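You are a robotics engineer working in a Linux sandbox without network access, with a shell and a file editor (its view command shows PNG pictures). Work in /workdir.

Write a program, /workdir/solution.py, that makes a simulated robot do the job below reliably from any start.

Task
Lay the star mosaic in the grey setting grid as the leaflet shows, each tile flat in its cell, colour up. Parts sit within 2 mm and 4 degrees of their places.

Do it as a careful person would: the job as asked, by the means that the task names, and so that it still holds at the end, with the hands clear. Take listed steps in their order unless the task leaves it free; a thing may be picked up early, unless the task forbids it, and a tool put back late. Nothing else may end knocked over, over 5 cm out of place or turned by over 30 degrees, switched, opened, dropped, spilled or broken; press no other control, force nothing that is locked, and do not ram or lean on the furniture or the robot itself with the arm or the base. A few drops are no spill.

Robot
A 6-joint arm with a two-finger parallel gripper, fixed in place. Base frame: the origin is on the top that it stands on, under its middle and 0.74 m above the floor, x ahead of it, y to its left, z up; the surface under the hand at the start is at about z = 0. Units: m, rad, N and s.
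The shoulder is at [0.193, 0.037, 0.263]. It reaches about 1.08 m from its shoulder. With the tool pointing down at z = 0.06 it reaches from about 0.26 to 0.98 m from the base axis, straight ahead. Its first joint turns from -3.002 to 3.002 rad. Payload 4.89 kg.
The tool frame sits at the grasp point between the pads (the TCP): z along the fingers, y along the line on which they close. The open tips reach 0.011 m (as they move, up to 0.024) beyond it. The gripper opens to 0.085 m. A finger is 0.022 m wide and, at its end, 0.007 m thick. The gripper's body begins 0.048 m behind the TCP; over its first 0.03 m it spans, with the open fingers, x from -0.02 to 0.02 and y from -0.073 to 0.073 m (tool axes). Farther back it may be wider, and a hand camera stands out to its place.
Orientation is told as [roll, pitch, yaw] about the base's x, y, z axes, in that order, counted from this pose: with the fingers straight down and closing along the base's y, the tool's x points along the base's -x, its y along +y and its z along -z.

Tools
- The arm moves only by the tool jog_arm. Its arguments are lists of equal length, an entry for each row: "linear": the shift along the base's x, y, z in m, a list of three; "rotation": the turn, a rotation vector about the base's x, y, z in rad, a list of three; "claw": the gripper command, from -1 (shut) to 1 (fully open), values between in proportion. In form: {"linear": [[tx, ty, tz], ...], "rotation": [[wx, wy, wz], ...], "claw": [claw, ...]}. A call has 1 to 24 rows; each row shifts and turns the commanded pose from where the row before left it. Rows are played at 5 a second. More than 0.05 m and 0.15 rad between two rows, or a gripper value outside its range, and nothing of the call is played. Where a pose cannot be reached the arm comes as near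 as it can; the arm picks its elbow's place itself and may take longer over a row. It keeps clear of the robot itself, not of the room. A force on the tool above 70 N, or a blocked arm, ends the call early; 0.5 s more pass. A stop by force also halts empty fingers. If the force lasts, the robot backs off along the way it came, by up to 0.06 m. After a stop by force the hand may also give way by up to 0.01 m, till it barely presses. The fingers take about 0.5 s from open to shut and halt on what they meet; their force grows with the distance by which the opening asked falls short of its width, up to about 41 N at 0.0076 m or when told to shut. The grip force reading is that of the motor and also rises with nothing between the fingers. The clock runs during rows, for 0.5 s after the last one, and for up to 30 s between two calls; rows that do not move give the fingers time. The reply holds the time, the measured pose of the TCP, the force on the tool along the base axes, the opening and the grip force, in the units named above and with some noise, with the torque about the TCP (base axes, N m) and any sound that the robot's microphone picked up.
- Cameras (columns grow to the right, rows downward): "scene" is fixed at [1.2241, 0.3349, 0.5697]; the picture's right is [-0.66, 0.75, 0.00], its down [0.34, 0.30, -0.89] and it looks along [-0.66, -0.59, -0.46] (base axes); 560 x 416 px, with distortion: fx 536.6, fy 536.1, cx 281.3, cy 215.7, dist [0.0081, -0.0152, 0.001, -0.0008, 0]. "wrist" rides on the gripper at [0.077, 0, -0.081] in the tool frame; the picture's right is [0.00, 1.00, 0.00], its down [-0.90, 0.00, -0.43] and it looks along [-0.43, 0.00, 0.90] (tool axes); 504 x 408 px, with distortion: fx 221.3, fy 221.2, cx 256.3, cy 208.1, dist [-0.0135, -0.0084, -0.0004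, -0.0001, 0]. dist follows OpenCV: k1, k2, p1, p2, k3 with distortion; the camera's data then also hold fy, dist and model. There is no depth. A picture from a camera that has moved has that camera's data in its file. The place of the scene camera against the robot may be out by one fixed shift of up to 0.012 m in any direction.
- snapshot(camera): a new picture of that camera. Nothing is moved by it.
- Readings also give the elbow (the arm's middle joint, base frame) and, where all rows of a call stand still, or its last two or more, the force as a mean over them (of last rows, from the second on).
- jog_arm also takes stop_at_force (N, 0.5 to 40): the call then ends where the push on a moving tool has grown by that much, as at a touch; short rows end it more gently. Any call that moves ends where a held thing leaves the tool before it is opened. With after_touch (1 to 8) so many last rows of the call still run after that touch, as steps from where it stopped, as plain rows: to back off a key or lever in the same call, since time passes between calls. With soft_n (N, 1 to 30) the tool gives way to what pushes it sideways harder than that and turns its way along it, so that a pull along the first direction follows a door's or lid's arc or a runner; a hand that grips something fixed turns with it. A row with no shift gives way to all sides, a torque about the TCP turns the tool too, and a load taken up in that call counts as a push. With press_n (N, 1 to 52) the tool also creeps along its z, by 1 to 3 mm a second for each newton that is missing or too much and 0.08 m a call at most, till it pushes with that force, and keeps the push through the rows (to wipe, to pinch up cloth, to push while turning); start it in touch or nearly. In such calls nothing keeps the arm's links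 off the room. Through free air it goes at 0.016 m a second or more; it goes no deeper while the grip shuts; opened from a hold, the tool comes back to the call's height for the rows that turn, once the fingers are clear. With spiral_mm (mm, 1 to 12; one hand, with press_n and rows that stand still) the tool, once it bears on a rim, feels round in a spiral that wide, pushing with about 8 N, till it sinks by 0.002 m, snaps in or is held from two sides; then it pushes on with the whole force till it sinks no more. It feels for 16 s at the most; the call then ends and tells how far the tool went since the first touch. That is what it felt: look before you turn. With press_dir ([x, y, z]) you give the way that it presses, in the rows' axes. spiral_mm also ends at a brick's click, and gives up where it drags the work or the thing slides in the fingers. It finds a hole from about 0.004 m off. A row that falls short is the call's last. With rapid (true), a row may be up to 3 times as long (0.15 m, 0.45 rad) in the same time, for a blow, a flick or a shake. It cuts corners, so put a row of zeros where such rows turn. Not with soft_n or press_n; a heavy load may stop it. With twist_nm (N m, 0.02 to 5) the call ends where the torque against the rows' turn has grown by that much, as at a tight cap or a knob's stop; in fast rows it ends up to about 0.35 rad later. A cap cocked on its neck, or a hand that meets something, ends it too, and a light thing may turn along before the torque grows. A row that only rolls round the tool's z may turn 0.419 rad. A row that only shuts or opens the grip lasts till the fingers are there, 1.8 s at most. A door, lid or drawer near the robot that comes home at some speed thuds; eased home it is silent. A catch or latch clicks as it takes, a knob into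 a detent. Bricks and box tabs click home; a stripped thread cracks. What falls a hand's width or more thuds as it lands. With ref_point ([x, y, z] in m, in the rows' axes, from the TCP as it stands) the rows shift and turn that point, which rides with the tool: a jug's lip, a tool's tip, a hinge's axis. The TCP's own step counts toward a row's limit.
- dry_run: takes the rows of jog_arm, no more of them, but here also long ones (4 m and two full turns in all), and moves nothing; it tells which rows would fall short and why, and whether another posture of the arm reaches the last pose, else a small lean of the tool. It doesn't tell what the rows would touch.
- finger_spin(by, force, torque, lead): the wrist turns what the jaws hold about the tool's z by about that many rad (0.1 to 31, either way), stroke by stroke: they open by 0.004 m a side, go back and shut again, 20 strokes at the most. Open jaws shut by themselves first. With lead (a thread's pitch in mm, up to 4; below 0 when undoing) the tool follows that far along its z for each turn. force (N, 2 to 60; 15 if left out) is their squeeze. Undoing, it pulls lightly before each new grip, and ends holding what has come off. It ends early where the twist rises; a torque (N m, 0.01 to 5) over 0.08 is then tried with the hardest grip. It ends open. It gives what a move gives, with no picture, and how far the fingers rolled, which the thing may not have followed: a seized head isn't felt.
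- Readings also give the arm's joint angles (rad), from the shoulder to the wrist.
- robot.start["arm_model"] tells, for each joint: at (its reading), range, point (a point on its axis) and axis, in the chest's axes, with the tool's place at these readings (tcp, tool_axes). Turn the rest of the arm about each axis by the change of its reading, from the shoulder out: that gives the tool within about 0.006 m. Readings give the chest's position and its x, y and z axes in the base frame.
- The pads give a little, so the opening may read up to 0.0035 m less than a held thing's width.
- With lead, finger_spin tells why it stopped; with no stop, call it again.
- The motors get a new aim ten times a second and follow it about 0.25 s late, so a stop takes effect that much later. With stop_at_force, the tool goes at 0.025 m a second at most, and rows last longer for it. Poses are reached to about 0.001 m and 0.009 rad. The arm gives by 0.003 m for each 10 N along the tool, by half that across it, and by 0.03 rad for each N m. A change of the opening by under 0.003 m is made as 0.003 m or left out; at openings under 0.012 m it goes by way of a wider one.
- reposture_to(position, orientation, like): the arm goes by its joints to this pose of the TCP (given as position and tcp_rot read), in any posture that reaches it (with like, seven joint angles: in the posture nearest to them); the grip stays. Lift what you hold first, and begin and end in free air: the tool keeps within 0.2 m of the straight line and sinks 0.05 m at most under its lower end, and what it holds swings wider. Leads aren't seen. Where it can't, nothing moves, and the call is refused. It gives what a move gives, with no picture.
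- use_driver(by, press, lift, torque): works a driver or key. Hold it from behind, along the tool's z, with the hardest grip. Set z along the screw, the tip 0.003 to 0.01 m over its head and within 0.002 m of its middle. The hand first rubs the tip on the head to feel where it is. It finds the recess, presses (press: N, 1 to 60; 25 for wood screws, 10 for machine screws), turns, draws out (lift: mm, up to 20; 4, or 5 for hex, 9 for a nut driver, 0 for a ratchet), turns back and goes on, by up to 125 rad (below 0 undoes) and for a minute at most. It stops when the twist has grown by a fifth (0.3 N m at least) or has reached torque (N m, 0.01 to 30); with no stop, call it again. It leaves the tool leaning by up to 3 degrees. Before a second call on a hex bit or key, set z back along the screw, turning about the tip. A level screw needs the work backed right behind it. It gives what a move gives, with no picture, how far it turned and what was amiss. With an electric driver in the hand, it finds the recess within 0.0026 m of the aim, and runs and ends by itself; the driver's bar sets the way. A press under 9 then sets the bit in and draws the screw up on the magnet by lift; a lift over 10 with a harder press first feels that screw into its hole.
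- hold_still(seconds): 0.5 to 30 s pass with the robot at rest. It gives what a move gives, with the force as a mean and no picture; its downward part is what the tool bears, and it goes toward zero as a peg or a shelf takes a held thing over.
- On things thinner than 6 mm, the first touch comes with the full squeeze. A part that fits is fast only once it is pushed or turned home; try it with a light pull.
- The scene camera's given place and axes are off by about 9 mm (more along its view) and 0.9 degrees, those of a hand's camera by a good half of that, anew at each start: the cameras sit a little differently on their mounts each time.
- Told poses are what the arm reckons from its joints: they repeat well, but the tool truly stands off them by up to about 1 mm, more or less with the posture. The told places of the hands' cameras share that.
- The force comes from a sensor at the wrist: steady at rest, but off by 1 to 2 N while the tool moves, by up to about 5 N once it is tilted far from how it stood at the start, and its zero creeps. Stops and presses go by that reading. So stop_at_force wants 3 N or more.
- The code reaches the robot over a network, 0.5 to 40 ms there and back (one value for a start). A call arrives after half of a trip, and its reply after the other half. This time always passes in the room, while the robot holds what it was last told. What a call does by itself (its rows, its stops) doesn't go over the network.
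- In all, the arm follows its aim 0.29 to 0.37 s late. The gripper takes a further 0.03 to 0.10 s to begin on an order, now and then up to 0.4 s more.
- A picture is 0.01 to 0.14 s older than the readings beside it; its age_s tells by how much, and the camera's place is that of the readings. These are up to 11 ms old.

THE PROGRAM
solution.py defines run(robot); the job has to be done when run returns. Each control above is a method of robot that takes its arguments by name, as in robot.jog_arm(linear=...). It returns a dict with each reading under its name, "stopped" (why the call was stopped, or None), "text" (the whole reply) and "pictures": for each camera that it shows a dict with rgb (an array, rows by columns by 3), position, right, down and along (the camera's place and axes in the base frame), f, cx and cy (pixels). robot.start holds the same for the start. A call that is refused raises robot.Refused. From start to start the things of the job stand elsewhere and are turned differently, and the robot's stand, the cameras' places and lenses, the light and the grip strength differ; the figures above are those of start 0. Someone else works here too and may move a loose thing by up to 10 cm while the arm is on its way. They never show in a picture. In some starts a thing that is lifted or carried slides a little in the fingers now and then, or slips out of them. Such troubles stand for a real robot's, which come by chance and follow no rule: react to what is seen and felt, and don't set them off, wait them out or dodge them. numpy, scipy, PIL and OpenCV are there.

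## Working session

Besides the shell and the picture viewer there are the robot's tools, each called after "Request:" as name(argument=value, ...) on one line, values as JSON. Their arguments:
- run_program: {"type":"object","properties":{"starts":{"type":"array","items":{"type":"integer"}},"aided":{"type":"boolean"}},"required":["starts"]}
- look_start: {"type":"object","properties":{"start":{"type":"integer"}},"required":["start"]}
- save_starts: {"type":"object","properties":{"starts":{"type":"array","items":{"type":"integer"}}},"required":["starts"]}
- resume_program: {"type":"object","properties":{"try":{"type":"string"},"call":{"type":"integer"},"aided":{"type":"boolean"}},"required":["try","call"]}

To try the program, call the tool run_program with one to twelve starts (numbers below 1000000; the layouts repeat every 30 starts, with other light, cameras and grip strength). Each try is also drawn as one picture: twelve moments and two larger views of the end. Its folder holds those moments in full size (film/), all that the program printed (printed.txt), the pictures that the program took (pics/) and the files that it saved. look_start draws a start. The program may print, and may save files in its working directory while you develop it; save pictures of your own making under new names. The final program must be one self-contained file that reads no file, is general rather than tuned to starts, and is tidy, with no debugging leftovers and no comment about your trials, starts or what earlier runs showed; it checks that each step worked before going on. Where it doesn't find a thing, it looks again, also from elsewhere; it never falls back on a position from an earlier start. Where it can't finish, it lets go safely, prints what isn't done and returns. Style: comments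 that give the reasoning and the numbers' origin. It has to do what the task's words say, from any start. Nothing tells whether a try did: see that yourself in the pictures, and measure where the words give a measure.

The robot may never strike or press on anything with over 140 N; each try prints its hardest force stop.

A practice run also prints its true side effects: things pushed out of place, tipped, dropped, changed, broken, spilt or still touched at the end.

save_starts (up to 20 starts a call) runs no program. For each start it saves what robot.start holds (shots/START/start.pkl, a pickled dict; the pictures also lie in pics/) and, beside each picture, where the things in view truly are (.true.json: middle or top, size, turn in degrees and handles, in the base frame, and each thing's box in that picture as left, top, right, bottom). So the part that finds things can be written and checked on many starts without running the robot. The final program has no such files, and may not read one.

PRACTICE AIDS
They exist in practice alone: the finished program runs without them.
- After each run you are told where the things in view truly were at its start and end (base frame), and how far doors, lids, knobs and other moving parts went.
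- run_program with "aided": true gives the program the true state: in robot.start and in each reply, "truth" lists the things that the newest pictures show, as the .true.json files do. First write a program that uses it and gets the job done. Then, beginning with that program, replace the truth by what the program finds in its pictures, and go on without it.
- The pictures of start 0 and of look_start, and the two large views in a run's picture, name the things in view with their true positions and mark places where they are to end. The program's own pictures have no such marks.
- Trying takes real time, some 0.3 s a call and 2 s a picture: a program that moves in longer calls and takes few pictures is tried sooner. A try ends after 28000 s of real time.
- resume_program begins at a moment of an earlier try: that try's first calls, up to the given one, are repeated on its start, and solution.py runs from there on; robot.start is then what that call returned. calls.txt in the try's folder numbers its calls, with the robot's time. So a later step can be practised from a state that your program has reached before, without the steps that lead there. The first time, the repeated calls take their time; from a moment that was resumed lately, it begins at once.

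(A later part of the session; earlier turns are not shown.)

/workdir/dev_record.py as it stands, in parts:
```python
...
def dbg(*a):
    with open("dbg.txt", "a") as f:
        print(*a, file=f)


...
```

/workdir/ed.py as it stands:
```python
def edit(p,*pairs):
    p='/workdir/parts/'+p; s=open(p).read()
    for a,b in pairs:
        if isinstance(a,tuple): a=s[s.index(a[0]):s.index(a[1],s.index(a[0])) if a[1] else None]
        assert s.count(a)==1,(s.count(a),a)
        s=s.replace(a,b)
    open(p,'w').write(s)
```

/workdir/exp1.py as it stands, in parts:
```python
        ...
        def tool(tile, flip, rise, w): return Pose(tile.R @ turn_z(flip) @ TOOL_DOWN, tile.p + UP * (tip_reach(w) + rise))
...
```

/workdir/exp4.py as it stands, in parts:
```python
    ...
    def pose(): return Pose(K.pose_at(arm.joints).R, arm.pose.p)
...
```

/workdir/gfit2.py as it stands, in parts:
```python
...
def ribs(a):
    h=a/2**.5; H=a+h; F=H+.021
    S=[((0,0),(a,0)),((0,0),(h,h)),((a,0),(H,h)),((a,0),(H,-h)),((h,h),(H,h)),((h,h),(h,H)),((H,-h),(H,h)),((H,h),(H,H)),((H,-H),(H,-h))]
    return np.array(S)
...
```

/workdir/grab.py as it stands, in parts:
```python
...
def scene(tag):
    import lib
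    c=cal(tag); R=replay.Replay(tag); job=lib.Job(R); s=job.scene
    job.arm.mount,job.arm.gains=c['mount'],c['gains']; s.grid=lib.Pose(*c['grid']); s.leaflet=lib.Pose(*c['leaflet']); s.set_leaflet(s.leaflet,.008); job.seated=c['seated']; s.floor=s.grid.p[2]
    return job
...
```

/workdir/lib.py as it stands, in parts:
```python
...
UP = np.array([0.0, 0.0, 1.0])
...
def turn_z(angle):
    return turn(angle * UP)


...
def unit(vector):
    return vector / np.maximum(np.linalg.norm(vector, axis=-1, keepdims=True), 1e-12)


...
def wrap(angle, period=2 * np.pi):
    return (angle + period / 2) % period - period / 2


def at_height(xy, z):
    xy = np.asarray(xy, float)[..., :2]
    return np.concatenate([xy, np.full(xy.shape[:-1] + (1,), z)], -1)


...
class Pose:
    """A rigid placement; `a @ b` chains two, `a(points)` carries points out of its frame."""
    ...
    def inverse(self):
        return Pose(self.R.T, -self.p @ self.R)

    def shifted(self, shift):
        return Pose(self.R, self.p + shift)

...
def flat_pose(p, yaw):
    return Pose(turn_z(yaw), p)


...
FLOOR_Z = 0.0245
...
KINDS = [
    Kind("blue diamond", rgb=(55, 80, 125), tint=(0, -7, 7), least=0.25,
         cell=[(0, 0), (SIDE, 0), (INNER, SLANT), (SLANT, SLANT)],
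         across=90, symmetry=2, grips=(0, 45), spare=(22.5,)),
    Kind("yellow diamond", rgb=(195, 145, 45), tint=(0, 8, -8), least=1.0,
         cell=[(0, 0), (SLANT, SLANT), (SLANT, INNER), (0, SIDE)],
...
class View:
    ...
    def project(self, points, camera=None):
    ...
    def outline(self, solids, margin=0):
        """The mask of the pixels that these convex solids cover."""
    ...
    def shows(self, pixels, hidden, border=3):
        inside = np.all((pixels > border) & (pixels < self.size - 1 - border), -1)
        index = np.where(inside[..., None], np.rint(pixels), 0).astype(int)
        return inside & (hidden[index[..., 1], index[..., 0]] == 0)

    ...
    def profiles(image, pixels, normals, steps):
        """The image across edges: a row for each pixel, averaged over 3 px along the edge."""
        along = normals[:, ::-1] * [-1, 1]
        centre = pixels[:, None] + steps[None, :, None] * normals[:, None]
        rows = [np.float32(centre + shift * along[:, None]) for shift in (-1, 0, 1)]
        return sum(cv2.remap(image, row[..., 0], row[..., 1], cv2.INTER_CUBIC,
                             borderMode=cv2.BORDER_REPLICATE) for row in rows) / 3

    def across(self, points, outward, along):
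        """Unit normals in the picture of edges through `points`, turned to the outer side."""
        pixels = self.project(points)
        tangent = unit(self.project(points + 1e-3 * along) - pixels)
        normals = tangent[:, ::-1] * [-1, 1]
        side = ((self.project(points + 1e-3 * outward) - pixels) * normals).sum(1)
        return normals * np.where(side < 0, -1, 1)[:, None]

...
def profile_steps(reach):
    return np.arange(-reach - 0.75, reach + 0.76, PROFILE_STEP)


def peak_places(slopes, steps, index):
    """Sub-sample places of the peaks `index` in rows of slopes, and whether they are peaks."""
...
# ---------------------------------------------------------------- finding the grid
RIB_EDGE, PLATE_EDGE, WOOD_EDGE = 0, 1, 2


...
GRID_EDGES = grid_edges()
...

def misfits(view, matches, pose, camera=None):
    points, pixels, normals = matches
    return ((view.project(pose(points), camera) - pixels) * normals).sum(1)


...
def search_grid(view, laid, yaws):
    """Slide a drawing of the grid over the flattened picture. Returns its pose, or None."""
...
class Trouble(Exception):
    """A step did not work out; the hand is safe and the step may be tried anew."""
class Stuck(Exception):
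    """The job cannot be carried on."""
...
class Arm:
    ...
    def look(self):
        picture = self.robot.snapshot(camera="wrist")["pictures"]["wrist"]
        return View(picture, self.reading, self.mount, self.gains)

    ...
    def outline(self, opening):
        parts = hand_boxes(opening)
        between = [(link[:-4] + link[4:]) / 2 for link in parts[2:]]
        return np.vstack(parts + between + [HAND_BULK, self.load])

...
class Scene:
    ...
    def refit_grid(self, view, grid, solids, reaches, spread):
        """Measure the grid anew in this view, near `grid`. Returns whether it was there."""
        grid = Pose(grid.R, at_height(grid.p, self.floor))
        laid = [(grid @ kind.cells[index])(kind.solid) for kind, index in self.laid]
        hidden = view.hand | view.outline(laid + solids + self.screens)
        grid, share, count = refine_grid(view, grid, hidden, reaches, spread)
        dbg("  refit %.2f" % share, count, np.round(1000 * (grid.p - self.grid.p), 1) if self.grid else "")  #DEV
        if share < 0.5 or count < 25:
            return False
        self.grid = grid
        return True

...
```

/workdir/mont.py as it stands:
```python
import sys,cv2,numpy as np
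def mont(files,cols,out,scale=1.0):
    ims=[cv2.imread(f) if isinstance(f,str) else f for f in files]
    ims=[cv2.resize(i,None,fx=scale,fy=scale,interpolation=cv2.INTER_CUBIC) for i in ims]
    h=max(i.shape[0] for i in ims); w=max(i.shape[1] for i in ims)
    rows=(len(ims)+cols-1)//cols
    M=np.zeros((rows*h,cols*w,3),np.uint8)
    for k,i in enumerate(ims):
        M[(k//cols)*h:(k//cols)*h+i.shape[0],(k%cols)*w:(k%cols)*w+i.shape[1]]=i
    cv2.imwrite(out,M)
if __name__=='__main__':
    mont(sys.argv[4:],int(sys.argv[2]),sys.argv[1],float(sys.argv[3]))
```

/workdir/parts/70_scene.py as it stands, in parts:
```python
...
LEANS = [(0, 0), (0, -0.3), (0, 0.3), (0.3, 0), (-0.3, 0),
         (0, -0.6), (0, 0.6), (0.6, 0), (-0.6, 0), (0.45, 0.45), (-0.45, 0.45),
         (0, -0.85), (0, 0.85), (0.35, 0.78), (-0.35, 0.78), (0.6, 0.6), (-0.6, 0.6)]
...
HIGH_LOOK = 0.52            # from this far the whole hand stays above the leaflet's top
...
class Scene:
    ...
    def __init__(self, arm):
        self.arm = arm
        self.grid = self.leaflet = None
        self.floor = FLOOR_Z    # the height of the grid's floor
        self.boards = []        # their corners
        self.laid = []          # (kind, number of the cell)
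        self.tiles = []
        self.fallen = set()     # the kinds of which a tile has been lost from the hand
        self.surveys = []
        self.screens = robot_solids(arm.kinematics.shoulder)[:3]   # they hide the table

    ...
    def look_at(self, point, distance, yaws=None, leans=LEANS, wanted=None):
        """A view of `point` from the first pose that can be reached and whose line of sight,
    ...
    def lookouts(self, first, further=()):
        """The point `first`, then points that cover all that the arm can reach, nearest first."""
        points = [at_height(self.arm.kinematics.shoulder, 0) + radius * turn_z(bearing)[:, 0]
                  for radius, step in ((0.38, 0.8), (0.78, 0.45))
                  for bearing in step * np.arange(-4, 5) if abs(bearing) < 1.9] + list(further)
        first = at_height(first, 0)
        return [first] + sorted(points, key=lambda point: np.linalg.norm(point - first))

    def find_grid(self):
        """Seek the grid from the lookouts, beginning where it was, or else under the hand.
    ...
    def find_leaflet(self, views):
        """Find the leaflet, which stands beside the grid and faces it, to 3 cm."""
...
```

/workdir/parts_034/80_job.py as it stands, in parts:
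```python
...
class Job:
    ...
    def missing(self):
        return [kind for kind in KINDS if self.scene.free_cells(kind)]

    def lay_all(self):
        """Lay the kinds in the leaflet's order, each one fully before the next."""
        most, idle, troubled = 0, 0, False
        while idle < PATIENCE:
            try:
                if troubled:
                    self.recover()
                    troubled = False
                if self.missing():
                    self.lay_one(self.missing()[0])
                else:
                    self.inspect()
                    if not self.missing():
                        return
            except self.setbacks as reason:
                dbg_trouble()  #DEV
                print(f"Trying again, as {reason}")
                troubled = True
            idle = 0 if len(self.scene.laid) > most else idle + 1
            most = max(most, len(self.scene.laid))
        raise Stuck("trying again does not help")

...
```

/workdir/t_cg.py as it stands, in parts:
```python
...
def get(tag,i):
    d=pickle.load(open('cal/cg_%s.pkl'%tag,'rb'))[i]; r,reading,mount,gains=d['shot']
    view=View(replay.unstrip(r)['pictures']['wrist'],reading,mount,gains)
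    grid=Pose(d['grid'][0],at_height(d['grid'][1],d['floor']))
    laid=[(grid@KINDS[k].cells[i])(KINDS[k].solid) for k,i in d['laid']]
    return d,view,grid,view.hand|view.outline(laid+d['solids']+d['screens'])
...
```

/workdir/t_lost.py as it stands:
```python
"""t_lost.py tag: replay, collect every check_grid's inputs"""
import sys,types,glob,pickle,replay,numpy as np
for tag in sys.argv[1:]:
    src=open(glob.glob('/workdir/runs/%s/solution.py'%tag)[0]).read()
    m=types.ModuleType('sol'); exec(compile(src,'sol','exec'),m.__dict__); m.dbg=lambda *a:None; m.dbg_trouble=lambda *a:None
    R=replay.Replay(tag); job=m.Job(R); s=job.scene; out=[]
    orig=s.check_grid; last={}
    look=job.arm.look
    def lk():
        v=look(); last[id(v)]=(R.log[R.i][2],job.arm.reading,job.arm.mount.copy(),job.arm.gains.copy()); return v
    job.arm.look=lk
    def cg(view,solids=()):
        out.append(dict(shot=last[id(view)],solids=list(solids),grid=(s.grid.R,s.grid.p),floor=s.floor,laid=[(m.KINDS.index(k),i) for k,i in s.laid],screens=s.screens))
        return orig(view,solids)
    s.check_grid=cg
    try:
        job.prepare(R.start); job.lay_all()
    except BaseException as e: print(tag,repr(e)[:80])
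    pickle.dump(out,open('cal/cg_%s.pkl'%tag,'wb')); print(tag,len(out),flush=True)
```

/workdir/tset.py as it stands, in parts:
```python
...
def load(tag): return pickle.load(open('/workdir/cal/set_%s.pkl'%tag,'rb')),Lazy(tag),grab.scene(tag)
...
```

View /workdir/v/a.png

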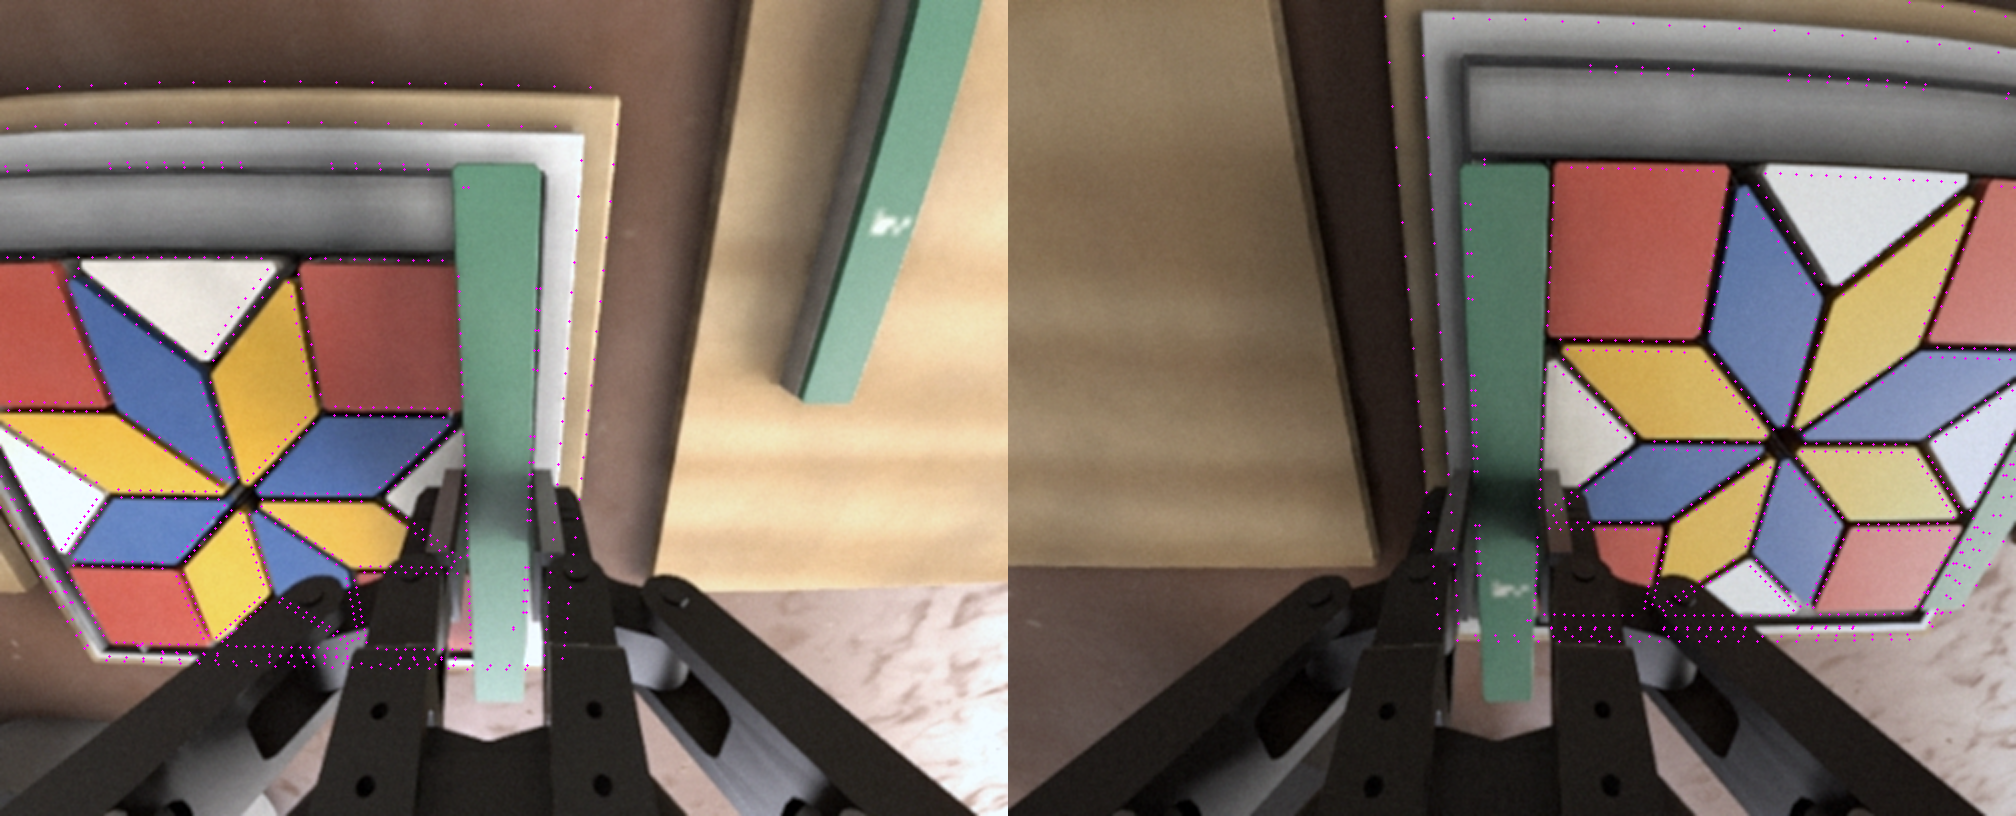

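```bash
cd /workdir; export OMP_NUM_THREADS=1; (timeout 2400 python t_lost.py 033_start250 033_start253 033_start255 033_start256 033_start257 > /tmp/l1.txt 2>&1 &) ; (timeout 2400 python t_lost.py 033_start259 033_start260 033_start264 033_start266 033_start267 > /tmp/l2.txt 2>&1 &) ; python - <<'E'
import glob,re,collections
c=collections.Counter(); 
for f in glob.glob('runs/0[23][9137]_*/dbg.txt'):
    if f[5:8] not in ('029','031','033','037'): continue
    kind=None; nb=0
    for l in open(f):
        m=re.match(r'(\w+ \w+) at',l)
        if m: kind=m.group(1)
        if 'SEAT' in l:
            key=kind+(str(nb) if kind=='green bar' else '')
            c[key,'RAISED' in l]+=1
            if kind=='green bar' and 'RAISED' not in l: nb+=1
for k in sorted(c): print(k,c[k])
E
grep -n "refit_grid\|check_grid\|refine_grid\|grid_matches\|find_grid" parts/*.py | cut -c1-150
```

```text
('blue diamond', False) 156
('green bar0', False) 38
('green bar1', False) 37
('green bar2', False) 37
('green bar3', False) 37
('green bar4', False) 12
('green bar5', False) 1
('red square', False) 155
('white triangle', False) 156
('white triangle', True) 3
('yellow diamond', False) 156
parts/40_grid.py:28:def grid_matches(view, grid, hidden, reach):
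parts/40_grid.py:61:def refine_grid(view, grid, hidden, reaches, spread):
parts/40_grid.py:68:        matches, sought = grid_matches(view, grid, hidden, reach)
parts/40_grid.py:148:        own = refine_grid(view, own, grown(view.hand, 8), (7, 4, 2.5), 0.02)[0]
parts/40_grid.py:149:        matches.append(grid_matches(view, own, grown(view.hand, 12), 2.5)[0])
parts/40_grid.py:160:        found = [grid_matches(view, grid.nudged(x[6:]), grown(view.hand, 4), reach)
parts/70_scene.py:100:    def find_grid(self):
parts/70_scene.py:112:            if self.refit_grid(view, grid, [], (5, 3, 2), 0.01):
parts/70_scene.py:116:    def refit_grid(self, view, grid, solids, reaches, spread):
parts/70_scene.py:121:        grid, share, count = refine_grid(view, grid, hidden, reaches, spread)
parts/70_scene.py:128:    def check_grid(self, view, solids=()):
parts/70_scene.py:130:        if self.refit_grid(view, self.grid, list(solids), (5, 2.5, 1.5), 0.003):
parts/70_scene.py:133:        self.find_grid()
parts/80_job.py:30:        views += [scene.find_grid(), scene.find_grid()]
parts/80_job.py:42:                scene.find_grid()
parts/80_job.py:59:        if not scene.refit_grid(arm.look(), scene.grid, [], (3, 2, 1.5), 0.003):
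parts/80_job.py:68:        if not scene.refit_grid(arm.look(), scene.grid, [], (3, 2, 1.5), 0.003):
parts/80_job.py:322:            if not scene.check_grid(view, [view.tool(arm.load)]):
parts/80_job.py:370:        if not scene.check_grid(view, [tile.solid]):
parts/80_job.py:395:        if not scene.check_grid(view, [tile.solid]):
parts/80_job.py:548:        if not (view and scene.check_grid(view)):
```

```bash
cd /workdir; cp lib.py lib_old.py; cat > /tmp/e.py <<'E'
import sys; sys.path.insert(0,'/workdir')
from ed import edit
edit('40_grid.py',
("""RIB_EDGE, PLATE_EDGE, WOOD_EDGE = 0, 1, 2
""","""RIB_EDGE, PLATE_EDGE, WOOD_EDGE, TILE_EDGE = 0, 1, 2, 3
# For each sort of edge, a mix of red, green and blue that rises outward, in shadow and in glare
# alike: the floor is lighter than a rib, wood less blue than the plate, the table less yellow
# than the wood, and beyond a tile's face its own colour is lacking.
EDGE_COLOURS = np.array([(1 / 3,) * 3, (0.5, 0, -1), (0, -1, 0.5)] + [
    (-1 / 3,) * 3 if kind.tint is None else -kind.tint / 8 for kind in KINDS])
"""),
(("def grid_matches(", "def misfits("), '''def edges_with(laid):
    """The grid's edges and those of the tiles that are laid in it and hide its ribs."""
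    groups = [GRID_EDGES]
    for kind, index in laid:
        rim, outward = kind.cells[index](kind.rim[1::3]), kind.outward[1::3] @ kind.cells[index].R.T
        groups.append((rim, rim, outward, np.full(len(rim), TILE_EDGE + KINDS.index(kind))))
    return map(np.concatenate, zip(*groups))


def grid_matches(view, grid, hidden, reach, laid=()):
    """Seek each edge point within `reach` px of where the grid's pose puts it.
    Returns (model points, pixels found, normals) and the number of points sought."""
    feet, crests, outwards, sorts = edges_with(laid)
    world, outward = grid(feet), outwards @ grid.R.T
    normals = view.across(world, outward, np.cross(outward, UP))
    by_crest = ((view.project(grid(crests)) - view.project(world)) * normals).sum(1) > 0
    points = np.where(by_crest[:, None], crests, feet)
    pixels = view.project(grid(points))
    sight = view.camera.p - world
    covered = view.outline([(grid @ kind.cells[index])(kind.solid) for kind, index in laid], 3)
    # Edges other than those of ribs are sharp only where their side walls face away.
    sought = (view.shows(pixels, hidden) & (view.shows(pixels, covered) | (sorts >= TILE_EDGE))
              & (unit(sight)[:, 2] > 0.45)
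              & ((sorts == RIB_EDGE) | ((sight * outward).sum(1) < -0.01)))
    points, pixels, normals, sorts = (a[sought] for a in (points, pixels, normals, sorts))
    if len(points) == 0:
        return (points, pixels, normals), 0
    steps = profile_steps(reach)
    rising = (view.profiles(view.rgb, pixels, normals, steps)
              * EDGE_COLOURS[sorts.astype(int), None]).sum(2)
    # A neighbour of the opposite colour must not pass for a tile's edge.
    on_tile = sorts[:, None] >= TILE_EDGE
    rising = np.where(on_tile, np.minimum(rising, 0), rising)
    slopes = rising[:, 4:] - rising[:, :-4]
    place, height, is_peak = peak_places(slopes, steps, slopes.argmax(1))
    found = is_peak & (height > 4)
    # A tile has a pixel of play in its cell, so its misfits count half.
    matches = points, pixels + place[:, None] * normals, normals / (1 + on_tile)
    return [part[found] for part in matches], len(points)


'''),
("def refine_grid(view, grid, hidden, reaches, spread):","def refine_grid(view, grid, hidden, reaches, spread, laid=()):"),
("        matches, sought = grid_matches(view, grid, hidden, reach)\n","        matches, sought = grid_matches(view, grid, hidden, reach, laid)\n"))
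edit('70_scene.py',
("""        laid = [(grid @ kind.cells[index])(kind.solid) for kind, index in self.laid]
        hidden = view.hand | view.outline(laid + solids + self.screens)
        grid, share, count = refine_grid(view, grid, hidden, reaches, spread)
""","""        hidden = view.hand | view.outline(solids + self.screens)
        grid, share, count = refine_grid(view, grid, hidden, reaches, spread, self.laid)
"""))
E
cat ed.py; python /tmp/e.py; sh build.sh; sed -n 25,50p parts/40_grid.py; cat /tmp/l?.txt
```

```text
def edit(p,*pairs):
    p='/workdir/parts/'+p; s=open(p).read()
    for a,b in pairs:
        if isinstance(a,tuple): a=s[s.index(a[0]):s.index(a[1],s.index(a[0])) if a[1] else None]
        assert s.count(a)==1,(s.count(a),a)
        s=s.replace(a,b)
    open(p,'w').write(s)
    feet, crests, outwards, sorts = (np.array(column, float) for column in zip(*rows))
    return [np.vstack([part @ quarter.T for quarter in QUARTERS])
            for part in (feet, crests, outwards)] + [np.tile(sorts, 4)]


GRID_EDGES = grid_edges()


def edges_with(laid):
    """The grid's edges and those of the tiles that are laid in it and hide its ribs."""
    groups = [GRID_EDGES]
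    for kind, index in laid:
        rim, outward = kind.cells[index](kind.rim[1::3]), kind.outward[1::3] @ kind.cells[index].R.T
        groups.append((rim, rim, outward, np.full(len(rim), TILE_EDGE + KINDS.index(kind))))
    return map(np.concatenate, zip(*groups))


def grid_matches(view, grid, hidden, reach, laid=()):
    """Seek each edge point within `reach` px of where the grid's pose puts it.
    Returns (model points, pixels found, normals) and the number of points sought."""
    feet, crests, outwards, sorts = edges_with(laid)
    world, outward = grid(feet), outwards @ grid.R.T
    normals = view.across(world, outward, np.cross(outward, UP))
    by_crest = ((view.project(grid(crests)) - view.project(world)) * normals).sum(1) > 0
    points = np.where(by_crest[:, None], crests, feet)
    pixels = view.project(grid(points))
Trying again, as the arm did not get through (stopped in row 6: the held thing left the tool)
Trying again, as the arm did not get through (stopped in row 6: the held thing left the tool)
Trying again, as the arm did not get through (stopped in row 5: the held thing left the tool)
Trying again, as the white triangle does not lie flat in its cell
Trying again, as the arm did not get through (stopped in row 6: the held thing left the tool)
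Trying again, as a finger met something beside the red square
033_start250 22
Trying again, as the arm did not get through (stopped in row 5: the held thing left the tool)
Trying again, as the arm did not get through (stopped in row 6: the held thing left the tool)
033_start259 21
```

```bash
cd /workdir; cat > t_cg2.py <<'E'
import sys,pickle,time,lib_old
from t_cg import *
R=(8,4,2.5,1.5)
def new(d,view,grid,reaches=R):
    laid=[(KINDS[k],i) for k,i in d['laid']]
    return refine_grid(view,grid,view.hand|view.outline(d['solids']+d['screens']),reaches,0.003,laid)
if __name__=='__main__':
  for tag in sys.argv[1:]:
    n=len(pickle.load(open('cal/cg_%s.pkl'%tag,'rb'))); print(tag)
    for i in range(n):
        d,view,grid,hidden=get(tag,i)
        if len(d['laid'])<4: continue
        g0,s0,c0=lib_old.refine_grid(view,grid,hidden,(5,2.5,1.5),0.003)
        t=time.time(); g,s,c=new(d,view,grid); t=time.time()-t
        at=g0.inverse()(at_height(view.tool.p,0.03))
        print('%2d old %.2f %3d new %.2f %3d'%(len(d['laid']),s0,c0,s,c),'diff',np.round(1000*(g(at)-g0(at))@view.tool.R,1),'%5.1f'%(1000*wrap(g.yaw-g0.yaw)),'z %.1f %.1f'%(1000*(g0.p[2]-grid.p[2]),1000*(g.p[2]-grid.p[2])),'%.2fs'%t)
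E
OMP_NUM_THREADS=1 python t_cg2.py 037_start279 037_start272 037_start243 033_start250
```

```text
037_start279
 4 old 0.92 240 new 0.92 248 diff [0. 0. 0.]   0.4 z -0.1 -0.1 0.04s
 5 old 0.85 278 new 0.85 318 diff [ 0. -0.  0.]  -0.3 z -0.1 -0.2 0.03s
 6 old 0.88 228 new 0.88 242 diff [-0. -0. -0.]  -0.1 z -0.4 -0.4 0.03s
 7 old 0.81 202 new 0.83 215 diff [-0. -0. -0.]  -0.8 z -0.4 -0.4 0.07s
 8 old 0.87 264 new 0.88 312 diff [-0. -0. -0.]   0.1 z -0.0 -0.0 0.04s
 9 old 0.92 255 new 0.91 300 diff [-0. -0. -0.]   0.1 z -0.6 -0.6 0.03s
10 old 0.83 224 new 0.86 285 diff [-0.2 -0.   0.1]  -0.8 z 0.2 0.1 0.06s
11 old 0.85 253 new 0.89 294 diff [ 0.  0. -0.]  -0.3 z 0.1 0.2 0.04s
12 old 0.91 143 new 0.91 205 diff [0.1 0.  0. ]   0.3 z -0.0 -0.1 0.03s
13 old 0.90 143 new 0.90 200 diff [-0.2  0.   0. ]   0.7 z 0.7 0.7 0.07s
14 old 0.84 129 new 0.87 170 diff [ 0. -0. -0.]  -0.3 z 0.1 0.1 0.03s
15 old 0.97 115 new 0.91 182 diff [-0.1  0.1 -0.1]   0.6 z 0.2 0.3 0.03s
16 old 0.96 110 new 0.94 176 diff [-0.   0.  -0.1]   0.7 z -0.3 -0.2 0.06s
17 old 0.44  47 new 0.81 133 diff [ 1.4  0.7 -2.1]   3.6 z -1.8 0.3 0.07s
037_start272
 4 old 0.88 229 new 0.89 246 diff [0. 0. 0.]   0.0 z 0.7 0.7 0.04s
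 5 old 0.92 294 new 0.93 307 diff [ 0. -0.  0.]  -0.0 z 0.3 0.3 0.03s
 6 old 0.88 241 new 0.88 278 diff [0. 0. 0.]   0.2 z 0.5 0.5 0.04s
 7 old 0.88 236 new 0.89 282 diff [ 0.  0. -0.]   0.1 z 0.5 0.5 0.06s
 8 old 0.95 278 new 0.94 310 diff [ 0.  0. -0.]   0.0 z 0.6 0.6 0.07s
 9 old 0.88 247 new 0.89 297 diff [ 0.  0. -0.]   0.4 z 1.0 1.0 0.10s
10 old 0.94 266 new 0.90 298 diff [-0.  0. -0.]   0.2 z 0.4 0.4 0.03s
11 old 0.83 229 new 0.84 268 diff [ 0. -0. -0.]  -0.1 z 0.9 0.9 0.03s
12 old 0.86 118 new 0.88 178 diff [-0.   0.1 -0. ]   0.8 z 1.1 1.1 0.03s
13 old 0.89 109 new 0.85 153 diff [-0.3  0.1 -0.1]   0.3 z 0.6 0.6 0.06s
14 old 0.88 149 new 0.89 178 diff [-0.1 -0.   0. ]  -0.3 z 0.9 0.9 0.06s
15 old 0.93 140 new 0.93 168 diff [-0.  0. -0.]   0.6 z 0.4 0.4 0.03s
16 old 0.92 102 new 0.95 158 diff [ 0.  -0.  -0.1]   0.3 z 0.7 0.8 0.03s
17 old 0.94 110 new 0.90 159 diff [-0.  -0.  -0.3]   0.9 z 0.3 0.6 0.04s
18 old 0.92  35 new 0.94 101 diff [-0.1  0.2 -0.9]   0.5 z 0.1 0.9 0.03s
19 old 1.00  66 new 0.98 120 diff [-0.5 -0.5 -2.6]  -0.8 z -1.7 0.9 0.03s
20 old 0.99 155 new 1.00 290 diff [-0.  -0.  -0.1]   0.1 z 0.4 0.5 0.06s
037_start243
 4 old 0.79 247 new 0.81 273 diff [ 0. -0. -0.]  -0.1 z -0.8 -0.8 0.03s
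 5 old 0.87 232 new 0.88 248 diff [-0.  0. -0.]  -0.1 z -0.4 -0.4 0.06s
 6 old 0.81 207 new 0.81 245 diff [ 0. -0. -0.]  -0.1 z -0.7 -0.7 0.03s
 7 old 0.88 222 new 0.88 267 diff [0. 0. 0.]   0.3 z -1.0 -1.0 0.03s
 8 old 0.82 221 new 0.84 257 diff [ 0. -0. -0.]   0.0 z -0.5 -0.5 0.07s
 9 old 0.92 236 new 0.91 283 diff [0. 0. 0.]  -0.1 z -0.4 -0.4 0.03s
10 old 0.76 184 new 0.80 230 diff [-0.  0. -0.]  -0.0 z -0.6 -0.6 0.03s
11 old 0.81 193 new 0.80 222 diff [ 0.   0.1 -0.1]  -0.1 z -1.1 -1.0 0.04s
12 old 0.90 118 new 0.89 174 diff [ 0.1  0.  -0.1]   0.8 z -0.6 -0.6 0.03s
13 old 0.90 103 new 0.87 157 diff [-0.3  0.1 -0.2]   0.4 z -1.5 -1.3 0.04s
14 old 0.90 125 new 0.91 169 diff [0. 0. 0.]  -0.1 z -0.4 -0.4 0.03s
15 old 0.88 115 new 0.90 151 diff [-0.   0.1 -0.1]   0.4 z -0.9 -0.8 0.03s
16 old 0.88  90 new 0.85 134 diff [0.  0.  0.1]  -0.4 z -0.4 -0.5 0.04s
17 old 0.80  60 new 0.91 123 diff [-0.3  0.2 -0.3]   1.8 z -1.1 -0.8 0.06s
18 old 0.88  29 new 0.86  96 diff [ 0.   0.2 -1.4]  -0.9 z -1.7 -0.3 0.04s
19 old 0.97  28 new 0.94  98 diff [ 0.5  0.6 -2.8]  -0.2 z -3.1 -0.3 0.07s
20 old 1.00 133 new 0.99 285 diff [-0.1 -0.1 -0.2]  -0.4 z -1.2 -1.0 0.07s
033_start250
 4 old 0.91 318 new 0.91 351 diff [-0.  0. -0.]   0.1 z 0.2 0.2 0.07s
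 5 old 0.88 300 new 0.89 314 diff [-0. -0. -0.]   0.0 z 0.0 0.0 0.09s
 6 old 0.89 301 new 0.90 342 diff [-0.  0. -0.]   0.0 z 0.2 0.2 0.05s
 7 old 0.92 289 new 0.93 310 diff [0. 0. 0.]   0.1 z 0.4 0.4 0.09s
 8 old 0.97 317 new 0.96 358 diff [-0.  0. -0.]   0.1 z 0.2 0.2 0.03s
 9 old 0.86 267 new 0.88 310 diff [-0.  0. -0.]   0.2 z 0.2 0.2 0.03s
10 old 0.92 267 new 0.92 314 diff [ 0. -0.  0.]  -0.1 z 0.3 0.3 0.05s
11 old 0.88 258 new 0.90 307 diff [-0. -0. -0.]   0.2 z 0.3 0.4 0.03s
11 old 0.99 280 new 0.99 332 diff [-0.  0. -0.]   0.4 z 0.4 0.4 0.05s
12 old 0.93 181 new 0.94 211 diff [ 0. -0. -0.]  -0.0 z 0.6 0.6 0.07s
13 old 0.97 146 new 0.93 205 diff [-0.1  0.   0. ]  -0.1 z 0.6 0.5 0.07s
14 old 0.87 157 new 0.89 190 diff [ 0.  0. -0.]   0.0 z 0.2 0.3 0.03s
15 old 0.99 125 new 0.99 198 diff [-0.2  0.   0. ]   0.2 z 0.0 0.0 0.02s
16 old 0.85  76 new 0.92 146 diff [0.  0.1 0.2]   1.0 z 0.7 0.5 0.03s
17 old 0.79  86 new 0.84 142 diff [-0.1 -0.2 -0.7]  -0.3 z -0.7 -0.0 0.03s
18 old 1.00  97 new 0.99 155 diff [0.  0.1 0.1]   0.3 z 0.6 0.5 0.02s
19 old 0.99  72 new 0.97 130 diff [-0.4 -0.4 -2. ]  -0.2 z -1.7 0.3 0.03s
20 old 0.99 151 new 1.00 286 diff [ 0. -0.  0.]   0.0 z 0.1 0.0 0.05s
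```

```bash
cd /workdir; cat /tmp/l?.txt | grep 033; cat > t_cg3.py <<'E'
from t_cg2 import *
import collections
rng=np.random.default_rng(0); C=collections.Counter(); worst=0
for tag in sys.argv[1:]:
    n=len(pickle.load(open('cal/cg_%s.pkl'%tag,'rb')))
    for i in list(range(0,n-6,3))+list(range(n-6,n)):
        d,view,grid,hidden=get(tag,i); g0,s0,c0=new(d,view,grid)
        at=g0.inverse()(at_height(view.tool.p,0.03))
        for size in (2,3,4,5,7,10,20,40):
            for _ in range(2):
                p=g0.shifted(size/1000*turn_z(rng.uniform(0,7))[:,0]); p=Pose(turn_z(rng.normal()*size*0.001)@p.R,p.p)
                g,s,c=new(d,view,p); ok=s>=.5 and c>=25; err=1000*np.linalg.norm((g(at)-g0(at))[:2])
                key='rej' if not ok else 'good' if err<0.4 else 'BAD'
                C[size,key]+=1
                if key=='BAD': print(tag,i,size,'%.2f'%s,c,'%.1f'%err,'true share %.2f'%s0)
print(sorted(C.items()))
E
OMP_NUM_THREADS=1 timeout 550 python t_cg3.py 037_start279 037_start272 037_start243 033_start250 033_start259
```

```text
033_start250 22
033_start253 21
033_start259 21
033_start260 21
037_start279 3 10 0.50 209 1.2 true share 0.89
037_start279 6 10 0.50 141 3.8 true share 0.88
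037_start279 6 20 0.60 134 21.0 true share 0.88
037_start279 6 40 0.53 82 46.2 true share 0.88
037_start279 9 7 0.52 167 9.1 true share 0.91
037_start279 9 10 0.55 185 3.9 true share 0.91
037_start279 9 10 0.53 172 9.1 true share 0.91
037_start279 9 20 0.55 166 20.1 true share 0.91
037_start279 9 20 0.52 182 21.0 true share 0.91
037_start279 12 20 0.53 113 21.5 true share 0.91
037_start279 16 10 0.50 106 8.8 true share 0.94
037_start272 6 10 0.72 221 5.5 true share 0.88
037_start272 6 10 0.72 221 2.8 true share 0.88
037_start272 9 20 0.63 175 21.1 true share 0.89
037_start272 9 20 0.51 151 20.8 true share 0.89
037_start272 12 10 0.53 119 10.3 true share 0.88
037_start272 15 10 0.58 117 11.6 true share 0.93
037_start272 15 10 0.58 117 11.6 true share 0.93
037_start272 17 10 0.54 83 9.3 true share 0.90
037_start272 19 7 0.50 60 8.5 true share 0.98
037_start272 20 7 0.52 151 8.6 true share 1.00
037_start272 20 10 0.56 159 8.5 true share 1.00
037_start272 20 10 0.54 154 7.5 true share 1.00
037_start243 9 7 0.51 144 7.9 true share 0.91
037_start243 9 10 0.50 161 8.8 true share 0.91
037_start243 20 7 0.57 155 8.5 true share 0.99
037_start243 20 10 0.57 155 8.5 true share 0.99
037_start243 20 10 0.55 160 7.4 true share 0.99
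033_start250 0 10 0.51 213 8.9 true share 0.92
033_start250 0 10 0.51 212 7.9 true share 0.92
033_start250 3 10 0.53 214 6.3 true share 0.91
033_start250 6 10 0.51 188 5.9 true share 0.90
033_start250 9 10 0.55 188 9.0 true share 0.88
033_start250 12 20 0.57 168 19.4 true share 0.99
033_start250 15 10 0.55 108 6.5 true share 0.89
033_start250 15 20 0.53 126 21.0 true share 0.89
033_start250 17 10 0.50 71 9.0 true share 0.92
033_start250 19 7 0.57 89 8.8 true share 0.99
033_start250 19 10 0.57 89 8.8 true share 0.99
033_start250 21 10 0.60 162 9.1 true share 1.00
033_start250 21 10 0.50 146 4.3 true share 1.00
033_start250 21 20 0.56 138 29.4 true share 1.00
033_start259 0 7 0.53 210 4.4 true share 0.95
033_start259 0 10 0.53 186 9.4 true share 0.95
033_start259 0 10 0.53 209 4.5 true share 0.95
033_start259 0 20 0.50 212 21.0 true share 0.95
033_start259 0 20 0.56 203 20.8 true share 0.95
033_start259 3 7 0.52 198 8.2 true share 0.89
033_start259 3 10 0.52 198 8.2 true share 0.89
033_start259 3 20 0.57 184 20.7 true share 0.89
033_start259 6 10 0.55 205 4.9 true share 0.96
033_start259 6 10 0.55 204 4.9 true share 0.96
033_start259 6 20 0.50 189 21.0 true share 0.96
033_start259 9 10 0.51 173 9.3 true share 0.89
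033_start259 12 10 0.54 128 9.0 true share 0.89
033_start259 12 10 0.52 115 6.5 true share 0.89
033_start259 12 20 0.56 124 21.0 true share 0.89
033_start259 12 20 0.56 124 21.0 true share 0.89
033_start259 16 7 0.51 96 8.6 true share 0.93
033_start259 16 10 0.51 96 8.6 true share 0.93
033_start259 16 10 0.51 96 8.6 true share 0.93
033_start259 16 20 0.59 98 21.0 true share 0.93
033_start259 17 7 0.58 90 8.8 true share 0.99
033_start259 17 20 0.59 68 23.2 true share 0.99
033_start259 20 10 0.58 172 9.1 true share 0.99
033_start259 20 20 0.53 135 29.7 true share 0.99
033_start259 20 20 0.51 151 7.9 true share 0.99
[((2, 'good'), 110), ((3, 'good'), 110), ((4, 'good'), 109), ((4, 'rej'), 1), ((5, 'good'), 109), ((5, 'rej'), 1), ((7, 'BAD'), 10), ((7, 'good'), 72), ((7, 'rej'), 28), ((10, 'BAD'), 37), ((10, 'good'), 6), ((10, 'rej'), 67), ((20, 'BAD'), 19), ((20, 'rej'), 91), ((40, 'BAD'), 1), ((40, 'rej'), 109)]
```

```bash
cd /workdir; sleep 420; cat /tmp/l?.txt | grep -c 033_; cat > t_cg4.py <<'E'
from t_cg2 import *
import glob
for f in sorted(glob.glob('cal/cg_*.pkl')):
    tag=f[7:-4]; n=len(pickle.load(open(f,'rb'))); S=[]
    for i in range(n):
        d,view,grid,hidden=get(tag,i); g,s,c=new(d,view,grid); g0,s0,c0=lib_old.refine_grid(view,grid,hidden,(5,2.5,1.5),0.003)
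        at=g0.inverse()(at_height(view.tool.p,0.03)); S.append((s,c,1000*np.linalg.norm((g(at)-g0(at))[:2]),1000*abs(g.p[2]-grid.p[2])))
    S=np.array(S); print(tag,'share min %.2f med %.2f count min %d'%(S[:,0].min(),np.median(S[:,0]),S[:,1].min()),'diffs',np.round(np.sort(S[:,2])[-3:],1),'z %.1f'%S[:,3].max())
E
OMP_NUM_THREADS=1 timeout 150 python t_cg4.py
```

```text
10
033_start250 share min 0.84 med 0.92 count min 130 diffs [0.2 0.2 0.6] z 0.6
033_start253 share min 0.81 med 0.89 count min 92 diffs [0.5 0.7 1.3] z 1.2
033_start255 share min 0.86 med 0.92 count min 114 diffs [0.1 0.2 1. ] z 0.8
033_start256 share min 0.80 med 0.92 count min 95 diffs [0.3 0.6 1. ] z 1.0
033_start257 share min 0.87 med 0.92 count min 115 diffs [0.2 0.2 0.6] z 0.5
033_start259 share min 0.89 med 0.93 count min 118 diffs [0.1 0.2 0.2] z 0.8
033_start260 share min 0.86 med 0.92 count min 127 diffs [0.1 0.2 0.9] z 0.7
033_start264 share min 0.88 med 0.93 count min 118 diffs [0.1 0.2 0.3] z 0.7
033_start266 share min 0.80 med 0.86 count min 133 diffs [0.1 0.1 0.3] z 1.0
033_start267 share min 0.88 med 0.92 count min 119 diffs [0.1 0.1 0.3] z 0.6
037_start243 share min 0.79 med 0.87 count min 96 diffs [0.3 0.3 0.8] z 1.3
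037_start272 share min 0.84 med 0.89 count min 101 diffs [0.3 0.3 0.8] z 1.1
037_start279 share min 0.81 med 0.89 count min 133 diffs [0.2 0.2 1.6] z 0.7
```

```bash
cd /workdir; diff -r parts parts_034 | head -120; sed -n 96,136p parts/70_scene.py
```

```text
diff -r parts/40_grid.py parts_034/40_grid.py
4,9c4
< RIB_EDGE, PLATE_EDGE, WOOD_EDGE, TILE_EDGE = 0, 1, 2, 3
< # For each sort of edge, a mix of red, green and blue that rises outward, in shadow and in glare
< # alike: the floor is lighter than a rib, wood less blue than the plate, the table less yellow
< # than the wood, and beyond a tile's face its own colour is lacking.
< EDGE_COLOURS = np.array([(1 / 3,) * 3, (0.5, 0, -1), (0, -1, 0.5)] + [
<     (-1 / 3,) * 3 if kind.tint is None else -kind.tint / 8 for kind in KINDS])
---
> RIB_EDGE, PLATE_EDGE, WOOD_EDGE = 0, 1, 2
33,42c28
< def edges_with(laid):
<     """The grid's edges and those of the tiles that are laid in it and hide its ribs."""
<     groups = [GRID_EDGES]
<     for kind, index in laid:
<         rim, outward = kind.cells[index](kind.rim[1::3]), kind.outward[1::3] @ kind.cells[index].R.T
<         groups.append((rim, rim, outward, np.full(len(rim), TILE_EDGE + KINDS.index(kind))))
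<     return map(np.concatenate, zip(*groups))
< 
< 
< def grid_matches(view, grid, hidden, reach, laid=()):
---
> def grid_matches(view, grid, hidden, reach):
45c31
<     feet, crests, outwards, sorts = edges_with(laid)
---
>     feet, crests, outwards, sorts = GRID_EDGES
52,55c38,39
<     covered = view.outline([(grid @ kind.cells[index])(kind.solid) for kind, index in laid], 3)
<     # Edges other than those of ribs are sharp only where their side walls face away.
<     sought = (view.shows(pixels, hidden) & (view.shows(pixels, covered) | (sorts >= TILE_EDGE))
<               & (unit(sight)[:, 2] > 0.45)
---
>     # The plate's and the wood's edges are sharp only where their side walls face away.
>     sought = (view.shows(pixels, hidden) & (unit(sight)[:, 2] > 0.45)
61,65c45,49
<     rising = (view.profiles(view.rgb, pixels, normals, steps)
<               * EDGE_COLOURS[sorts.astype(int), None]).sum(2)
<     # A neighbour of the opposite colour must not pass for a tile's edge.
<     on_tile = sorts[:, None] >= TILE_EDGE
<     rising = np.where(on_tile, np.minimum(rising, 0), rising)
---
>     rgb = view.profiles(view.rgb, pixels, normals, steps)
>     # Outward, the floor is lighter than a rib, wood less blue than the plate, and the table
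>     # less yellow than the wood, in shadow and in glare alike.
>     weights = np.array([(1 / 3, 1 / 3, 1 / 3), (0.5, 0, -1), (0, -1, 0.5)])[sorts.astype(int)]
>     rising = (rgb * weights[:, None]).sum(2)
69,71c53
<     # A tile has a pixel of play in its cell, so its misfits count half.
<     matches = points, pixels + place[:, None] * normals, normals / (1 + on_tile)
<     return [part[found] for part in matches], len(points)
---
>     return (points[found], (pixels + place[:, None] * normals)[found], normals[found]), len(points)
79c61
< def refine_grid(view, grid, hidden, reaches, spread, laid=()):
---
> def refine_grid(view, grid, hidden, reaches, spread):
86c68
<         matches, sought = grid_matches(view, grid, hidden, reach, laid)
---
>         matches, sought = grid_matches(view, grid, hidden, reach)
diff -r parts/70_scene.py parts_034/70_scene.py
119,121c119,121
<         hidden = view.hand | view.outline(solids + self.screens)
<         grid, share, count = refine_grid(view, grid, hidden, reaches, spread, self.laid)
<         dbg("  refit %.2f" % share, count, np.round(1000 * (grid.p - self.grid.p), 1) if self.grid else "")  #DEV
---
>         laid = [(grid @ kind.cells[index])(kind.solid) for kind, index in self.laid]
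>         hidden = view.hand | view.outline(laid + solids + self.screens)
>         grid, share, count = refine_grid(view, grid, hidden, reaches, spread)
                  for bearing in step * np.arange(-4, 5) if abs(bearing) < 1.9] + list(further)
        first = at_height(first, 0)
        return [first] + sorted(points, key=lambda point: np.linalg.norm(point - first))

    def find_grid(self):
        """Seek the grid from the lookouts, beginning where it was, or else under the hand.
        Returns the view that shows it."""
        for point in self.lookouts((self.grid or self.arm.pose).p):
            view = self.look_at(point, HIGH_LOOK, leans=LEANS[:2])
            grid = view and search_grid(view, self.laid, np.radians(np.arange(0, 90, 3)))
            if grid is None:
                continue
            if self.grid is not None:
                # Keep the cells' numbers: of the four quarter turns take the nearest.
                twist = turn_of(grid.R @ self.grid.R.T)[2]
                grid = Pose(turn_z(wrap(twist, np.pi / 2)) @ self.grid.R, grid.p)
            if self.refit_grid(view, grid, [], (5, 3, 2), 0.01):
                return view
        raise Stuck("the grid is not to be seen")

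    def refit_grid(self, view, grid, solids, reaches, spread):
        """Measure the grid anew in this view, near `grid`. Returns whether it was there."""
        grid = Pose(grid.R, at_height(grid.p, self.floor))
        hidden = view.hand | view.outline(solids + self.screens)
        grid, share, count = refine_grid(view, grid, hidden, reaches, spread, self.laid)
        dbg("  refit %.2f" % share, count, np.round(1000 * (grid.p - self.grid.p), 1) if self.grid else "")  #DEV
        if share < 0.5 or count < 25:
            return False
        self.grid = grid
        return True

    def check_grid(self, view, solids=()):
        """Whether this close view shows the grid where it was; if not, it is sought anew."""
        if self.refit_grid(view, self.grid, list(solids), (5, 2.5, 1.5), 0.003):
            return True
        dbg("  GRID LOST")  #DEV
        self.find_grid()
        return False

    def find_leaflet(self, views):
        """Find the leaflet, which stands beside the grid and faces it, to 3 cm."""
```

```bash
cd /workdir; cat > /tmp/e.py <<'E'
import sys; sys.path.insert(0,'/workdir')
from ed import edit
edit('70_scene.py',
("""        self.floor = FLOOR_Z    # the height of the grid's floor
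""","""        self.floor = FLOOR_Z    # the height of the grid's floor
        self.grid_lost = False
"""),
(("        for point in self.lookouts((self.grid or self.arm.pose).p):", "    def find_leaflet("), '''        before = self.grid or flat_pose(self.arm.pose.p, 0)
        # Of its four quarter turns the nearest is sought, so that the cells keep their numbers.
        yaws = before.yaw + np.radians(np.arange(-45, 45, 3))
        for point in self.lookouts(before.p):
            view = self.look_at(point, HIGH_LOOK, leans=LEANS[:2])
            found = view and search_grid(view, self.laid, yaws)
            if found and self.refit_grid(
                    view, Pose(turn_z(found.yaw - before.yaw) @ before.R, found.p), [], 0.01):
                return view
        raise Stuck("the grid is not to be seen")

    def refit_grid(self, view, grid, solids, spread):
        """Measure the grid anew in this view, near `grid`. Returns whether it was there."""
        grid = Pose(grid.R, at_height(grid.p, self.floor))
        hidden = view.hand | view.outline(solids + self.screens)
        grid, share, count = refine_grid(view, grid, hidden, (8, 4, 2.5, 1.5), spread, self.laid)
        dbg("  refit %.2f" % share, count, np.round(1000 * (grid.p - self.grid.p), 1) if self.grid else "")  #DEV
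        # Of a grid that lies off along one of its axes, about half of the edges still fit.
        self.grid_lost = share < 0.62 or count < 25
        if not self.grid_lost:
            self.grid = grid
        return not self.grid_lost

    def check_grid(self, view, solids=()):
        """Measure the grid in this close view, in which these solids may hide a part of it."""
        if not (view and self.refit_grid(view, self.grid, list(solids), 0.003)):
            raise Trouble("the grid is not to be seen where it was")

'''))
edit('80_job.py',
("""        if not scene.refit_grid(arm.look(), scene.grid, [], (3, 2, 1.5), 0.003):
            raise Trouble("the grid is not where it was seen")
        level =""","""        scene.check_grid(arm.look())
        level ="""),
("""        if not scene.refit_grid(arm.look(), scene.grid, [], (3, 2, 1.5), 0.003):
            raise Trouble("the grid is not where it was seen")
        arm.mount""","""        scene.check_grid(arm.look())
        arm.mount"""),
("""            if not scene.check_grid(view, [view.tool(arm.load)]):
                continue
""","""            scene.check_grid(view, [view.tool(arm.load)])
"""),
("""        if not scene.check_grid(view, [tile.solid]):
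            raise Trouble("the grid has been moved")
        lying""","""        scene.check_grid(view, [tile.solid])
        lying"""),
("""        if not scene.check_grid(view, [tile.solid]):
            raise Trouble("the grid has been moved")
        outward""","""        scene.check_grid(view, [tile.solid])
        outward"""),
("""        if not (view and scene.check_grid(view)):
            raise Trouble("the mosaic is not to be seen where it was")
""","""        scene.check_grid(view)
"""),
("""                    troubled = False
                if self.missing():""","""                    troubled = False
                if self.scene.grid_lost:
                    self.scene.find_grid()
                if self.missing():"""))
E
python /tmp/e.py; sh build.sh; python /tmp/unused.py | grep -v shadows; grep -n "wrap(" parts/*.py | cut -c1-120; sed -n 296,335p parts/80_job.py; cat exp11.py; cat build.sh
```

```text
unused top []
unused method Recorder mark
unused attrs set()
unused local inject {'self'}
UNDEFINED put {'pickle'}
unused local strip {'s'}
UNDEFINED dbg_trouble {'sys', 'traceback'}
parts/10_geometry.py:42:def wrap(angle, period=2 * np.pi):
parts/20_kinematics.py:48:        pitch = centre + wrap(lift + bend - np.arctan2(axis[2], -axis @ ahead) - centre)
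        """Bring the held tile over a free cell. Returns the cell's number and the tile's pose
        in it, or None if the tile, as it is held, cannot be brought to any."""
        arm = self.arm
        for index, seat in self.settings(self.tile.kind, self.held, self.grasp.width, arm.posture):
            tool = self.scene.grid @ seat @ self.held.inverse()
            if arm.travel(tool.shifted(HOVER * UP), arm.posture, None, [tool]):
                self.check_grip()
                return index, seat
            self.barred.append((tool, arm.posture))
        return None

    def set_down(self):
        """Let the held tile go into a free cell. Returns the cell's number, or None if the
        tile has to be taken anew for that."""
        arm, scene = self.arm, self.scene
        for _ in range(3):
            setting = self.hover()
            if setting is None:
                return None
            index, seat = setting
            view = arm.look()
            if not self.measure_held(view):
                return None
            before = scene.grid @ seat  #DEV
            scene.check_grid(view, [view.tool(arm.load)])
            dbg("  cell", index, np.round(1000 * ((scene.grid @ seat).p - before.p), 2))  #DEV
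            tool = scene.grid @ seat @ self.held.inverse()
            tool = self.inject(tool)  #DEV
            arm.move([tool.shifted((HOVER - 0.002) * UP)])
            arm.feel(tool.shifted(-0.001 * UP), slow=HOVER)
            self.check_grip()
            dbg("  stop", bool(arm.reading["stopped"]), np.round(1000 * (arm.pose.p - tool.p), 2), "%.1f" % (1000 * turn_of(arm.pose.R @ tool.R.T)[2]))  #DEV
            # The finger tips have to get down to the neighbours' faces at least.
            if arm.pose.p[2] - tip_reach(arm.opening) < self.seated + 0.0025:
                self.let_go()
                return index
            arm.move([tool.shifted(HOVER * UP)], step=0.02)
        return None

    def inject(self, tool):  #DEV


def run(robot):
    robot.start.setdefault("arm_model", {'at': [-1.73713, 0.32097, 0.0, 1.56329, 1.88443, 1.5708, -1.73748], 'range': [[-2.96706, 2.96706], [-1.65806, 1.95477], [0.0, 0.0], [0.03491, 2.86234], [-1.15192, 4.76475], [-2.96706, 2.96706], [-3.05433, 3.05433]], 'point': [[0.06, 0.0, 0.0], [0.1961, -0.0228, 0.0], [0.1961, -0.0228, 0.0], [0.0447, -0.1334, 0.4033], [-0.017, -0.5011, 0.2825], [0.1082, -0.5221, 0.2825], [0.0916, -0.6208, 0.1825]], 'axis': [[0.0, 0.0, 1.0], [0.9862, -0.1656, 0.0], [0.0, 0.0, 0.0], [0.9862, -0.1656, 0.0], [-0.9862, 0.1656, 0.0], [0.1656, 0.9862, -0.0002], [-0.0001, -0.0002, -1.0]], 'slides': [False, False, False, False, False, False, False], 'tcp': [0.0916, -0.6208, 0.0405], 'tool_axes': [[-1.0, -0.0003, 0.0001], [-0.0003, 1.0, -0.0002], [-0.0001, -0.0002, -1.0]]})
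    arm = Arm(robot)
    point = np.array([0.19044879161160247, -0.3355340709482015, 0.2])
    pose = Pose(turn_z(arm.bearing(point) - np.pi / 2) @ TOOL_DOWN, point)
    print(arm.go_by_joints(pose, np.array([-1.581, -0.185, 2.41, 2.231, 1.571, 1.185])), arm.reading["text"])
    scene = Scene(arm)
    scene.set_leaflet(Pose(turn_z(np.pi / 2) @ LEAFLET_LEAN, [.108, -.436, 0]), 0.008)
    for p in (INWARD, OUTWARD):
        print(arm.change_posture(p), np.round(arm.joints, 2), arm.reading["text"][-200:])
# build.sh [experiment file]: lib.py = the parts; solution.py = parts + experiment + recorder
cd /workdir; cat parts/[0-9]*.py > lib.py
cat lib.py $1 dev_record.py > solution.py
```

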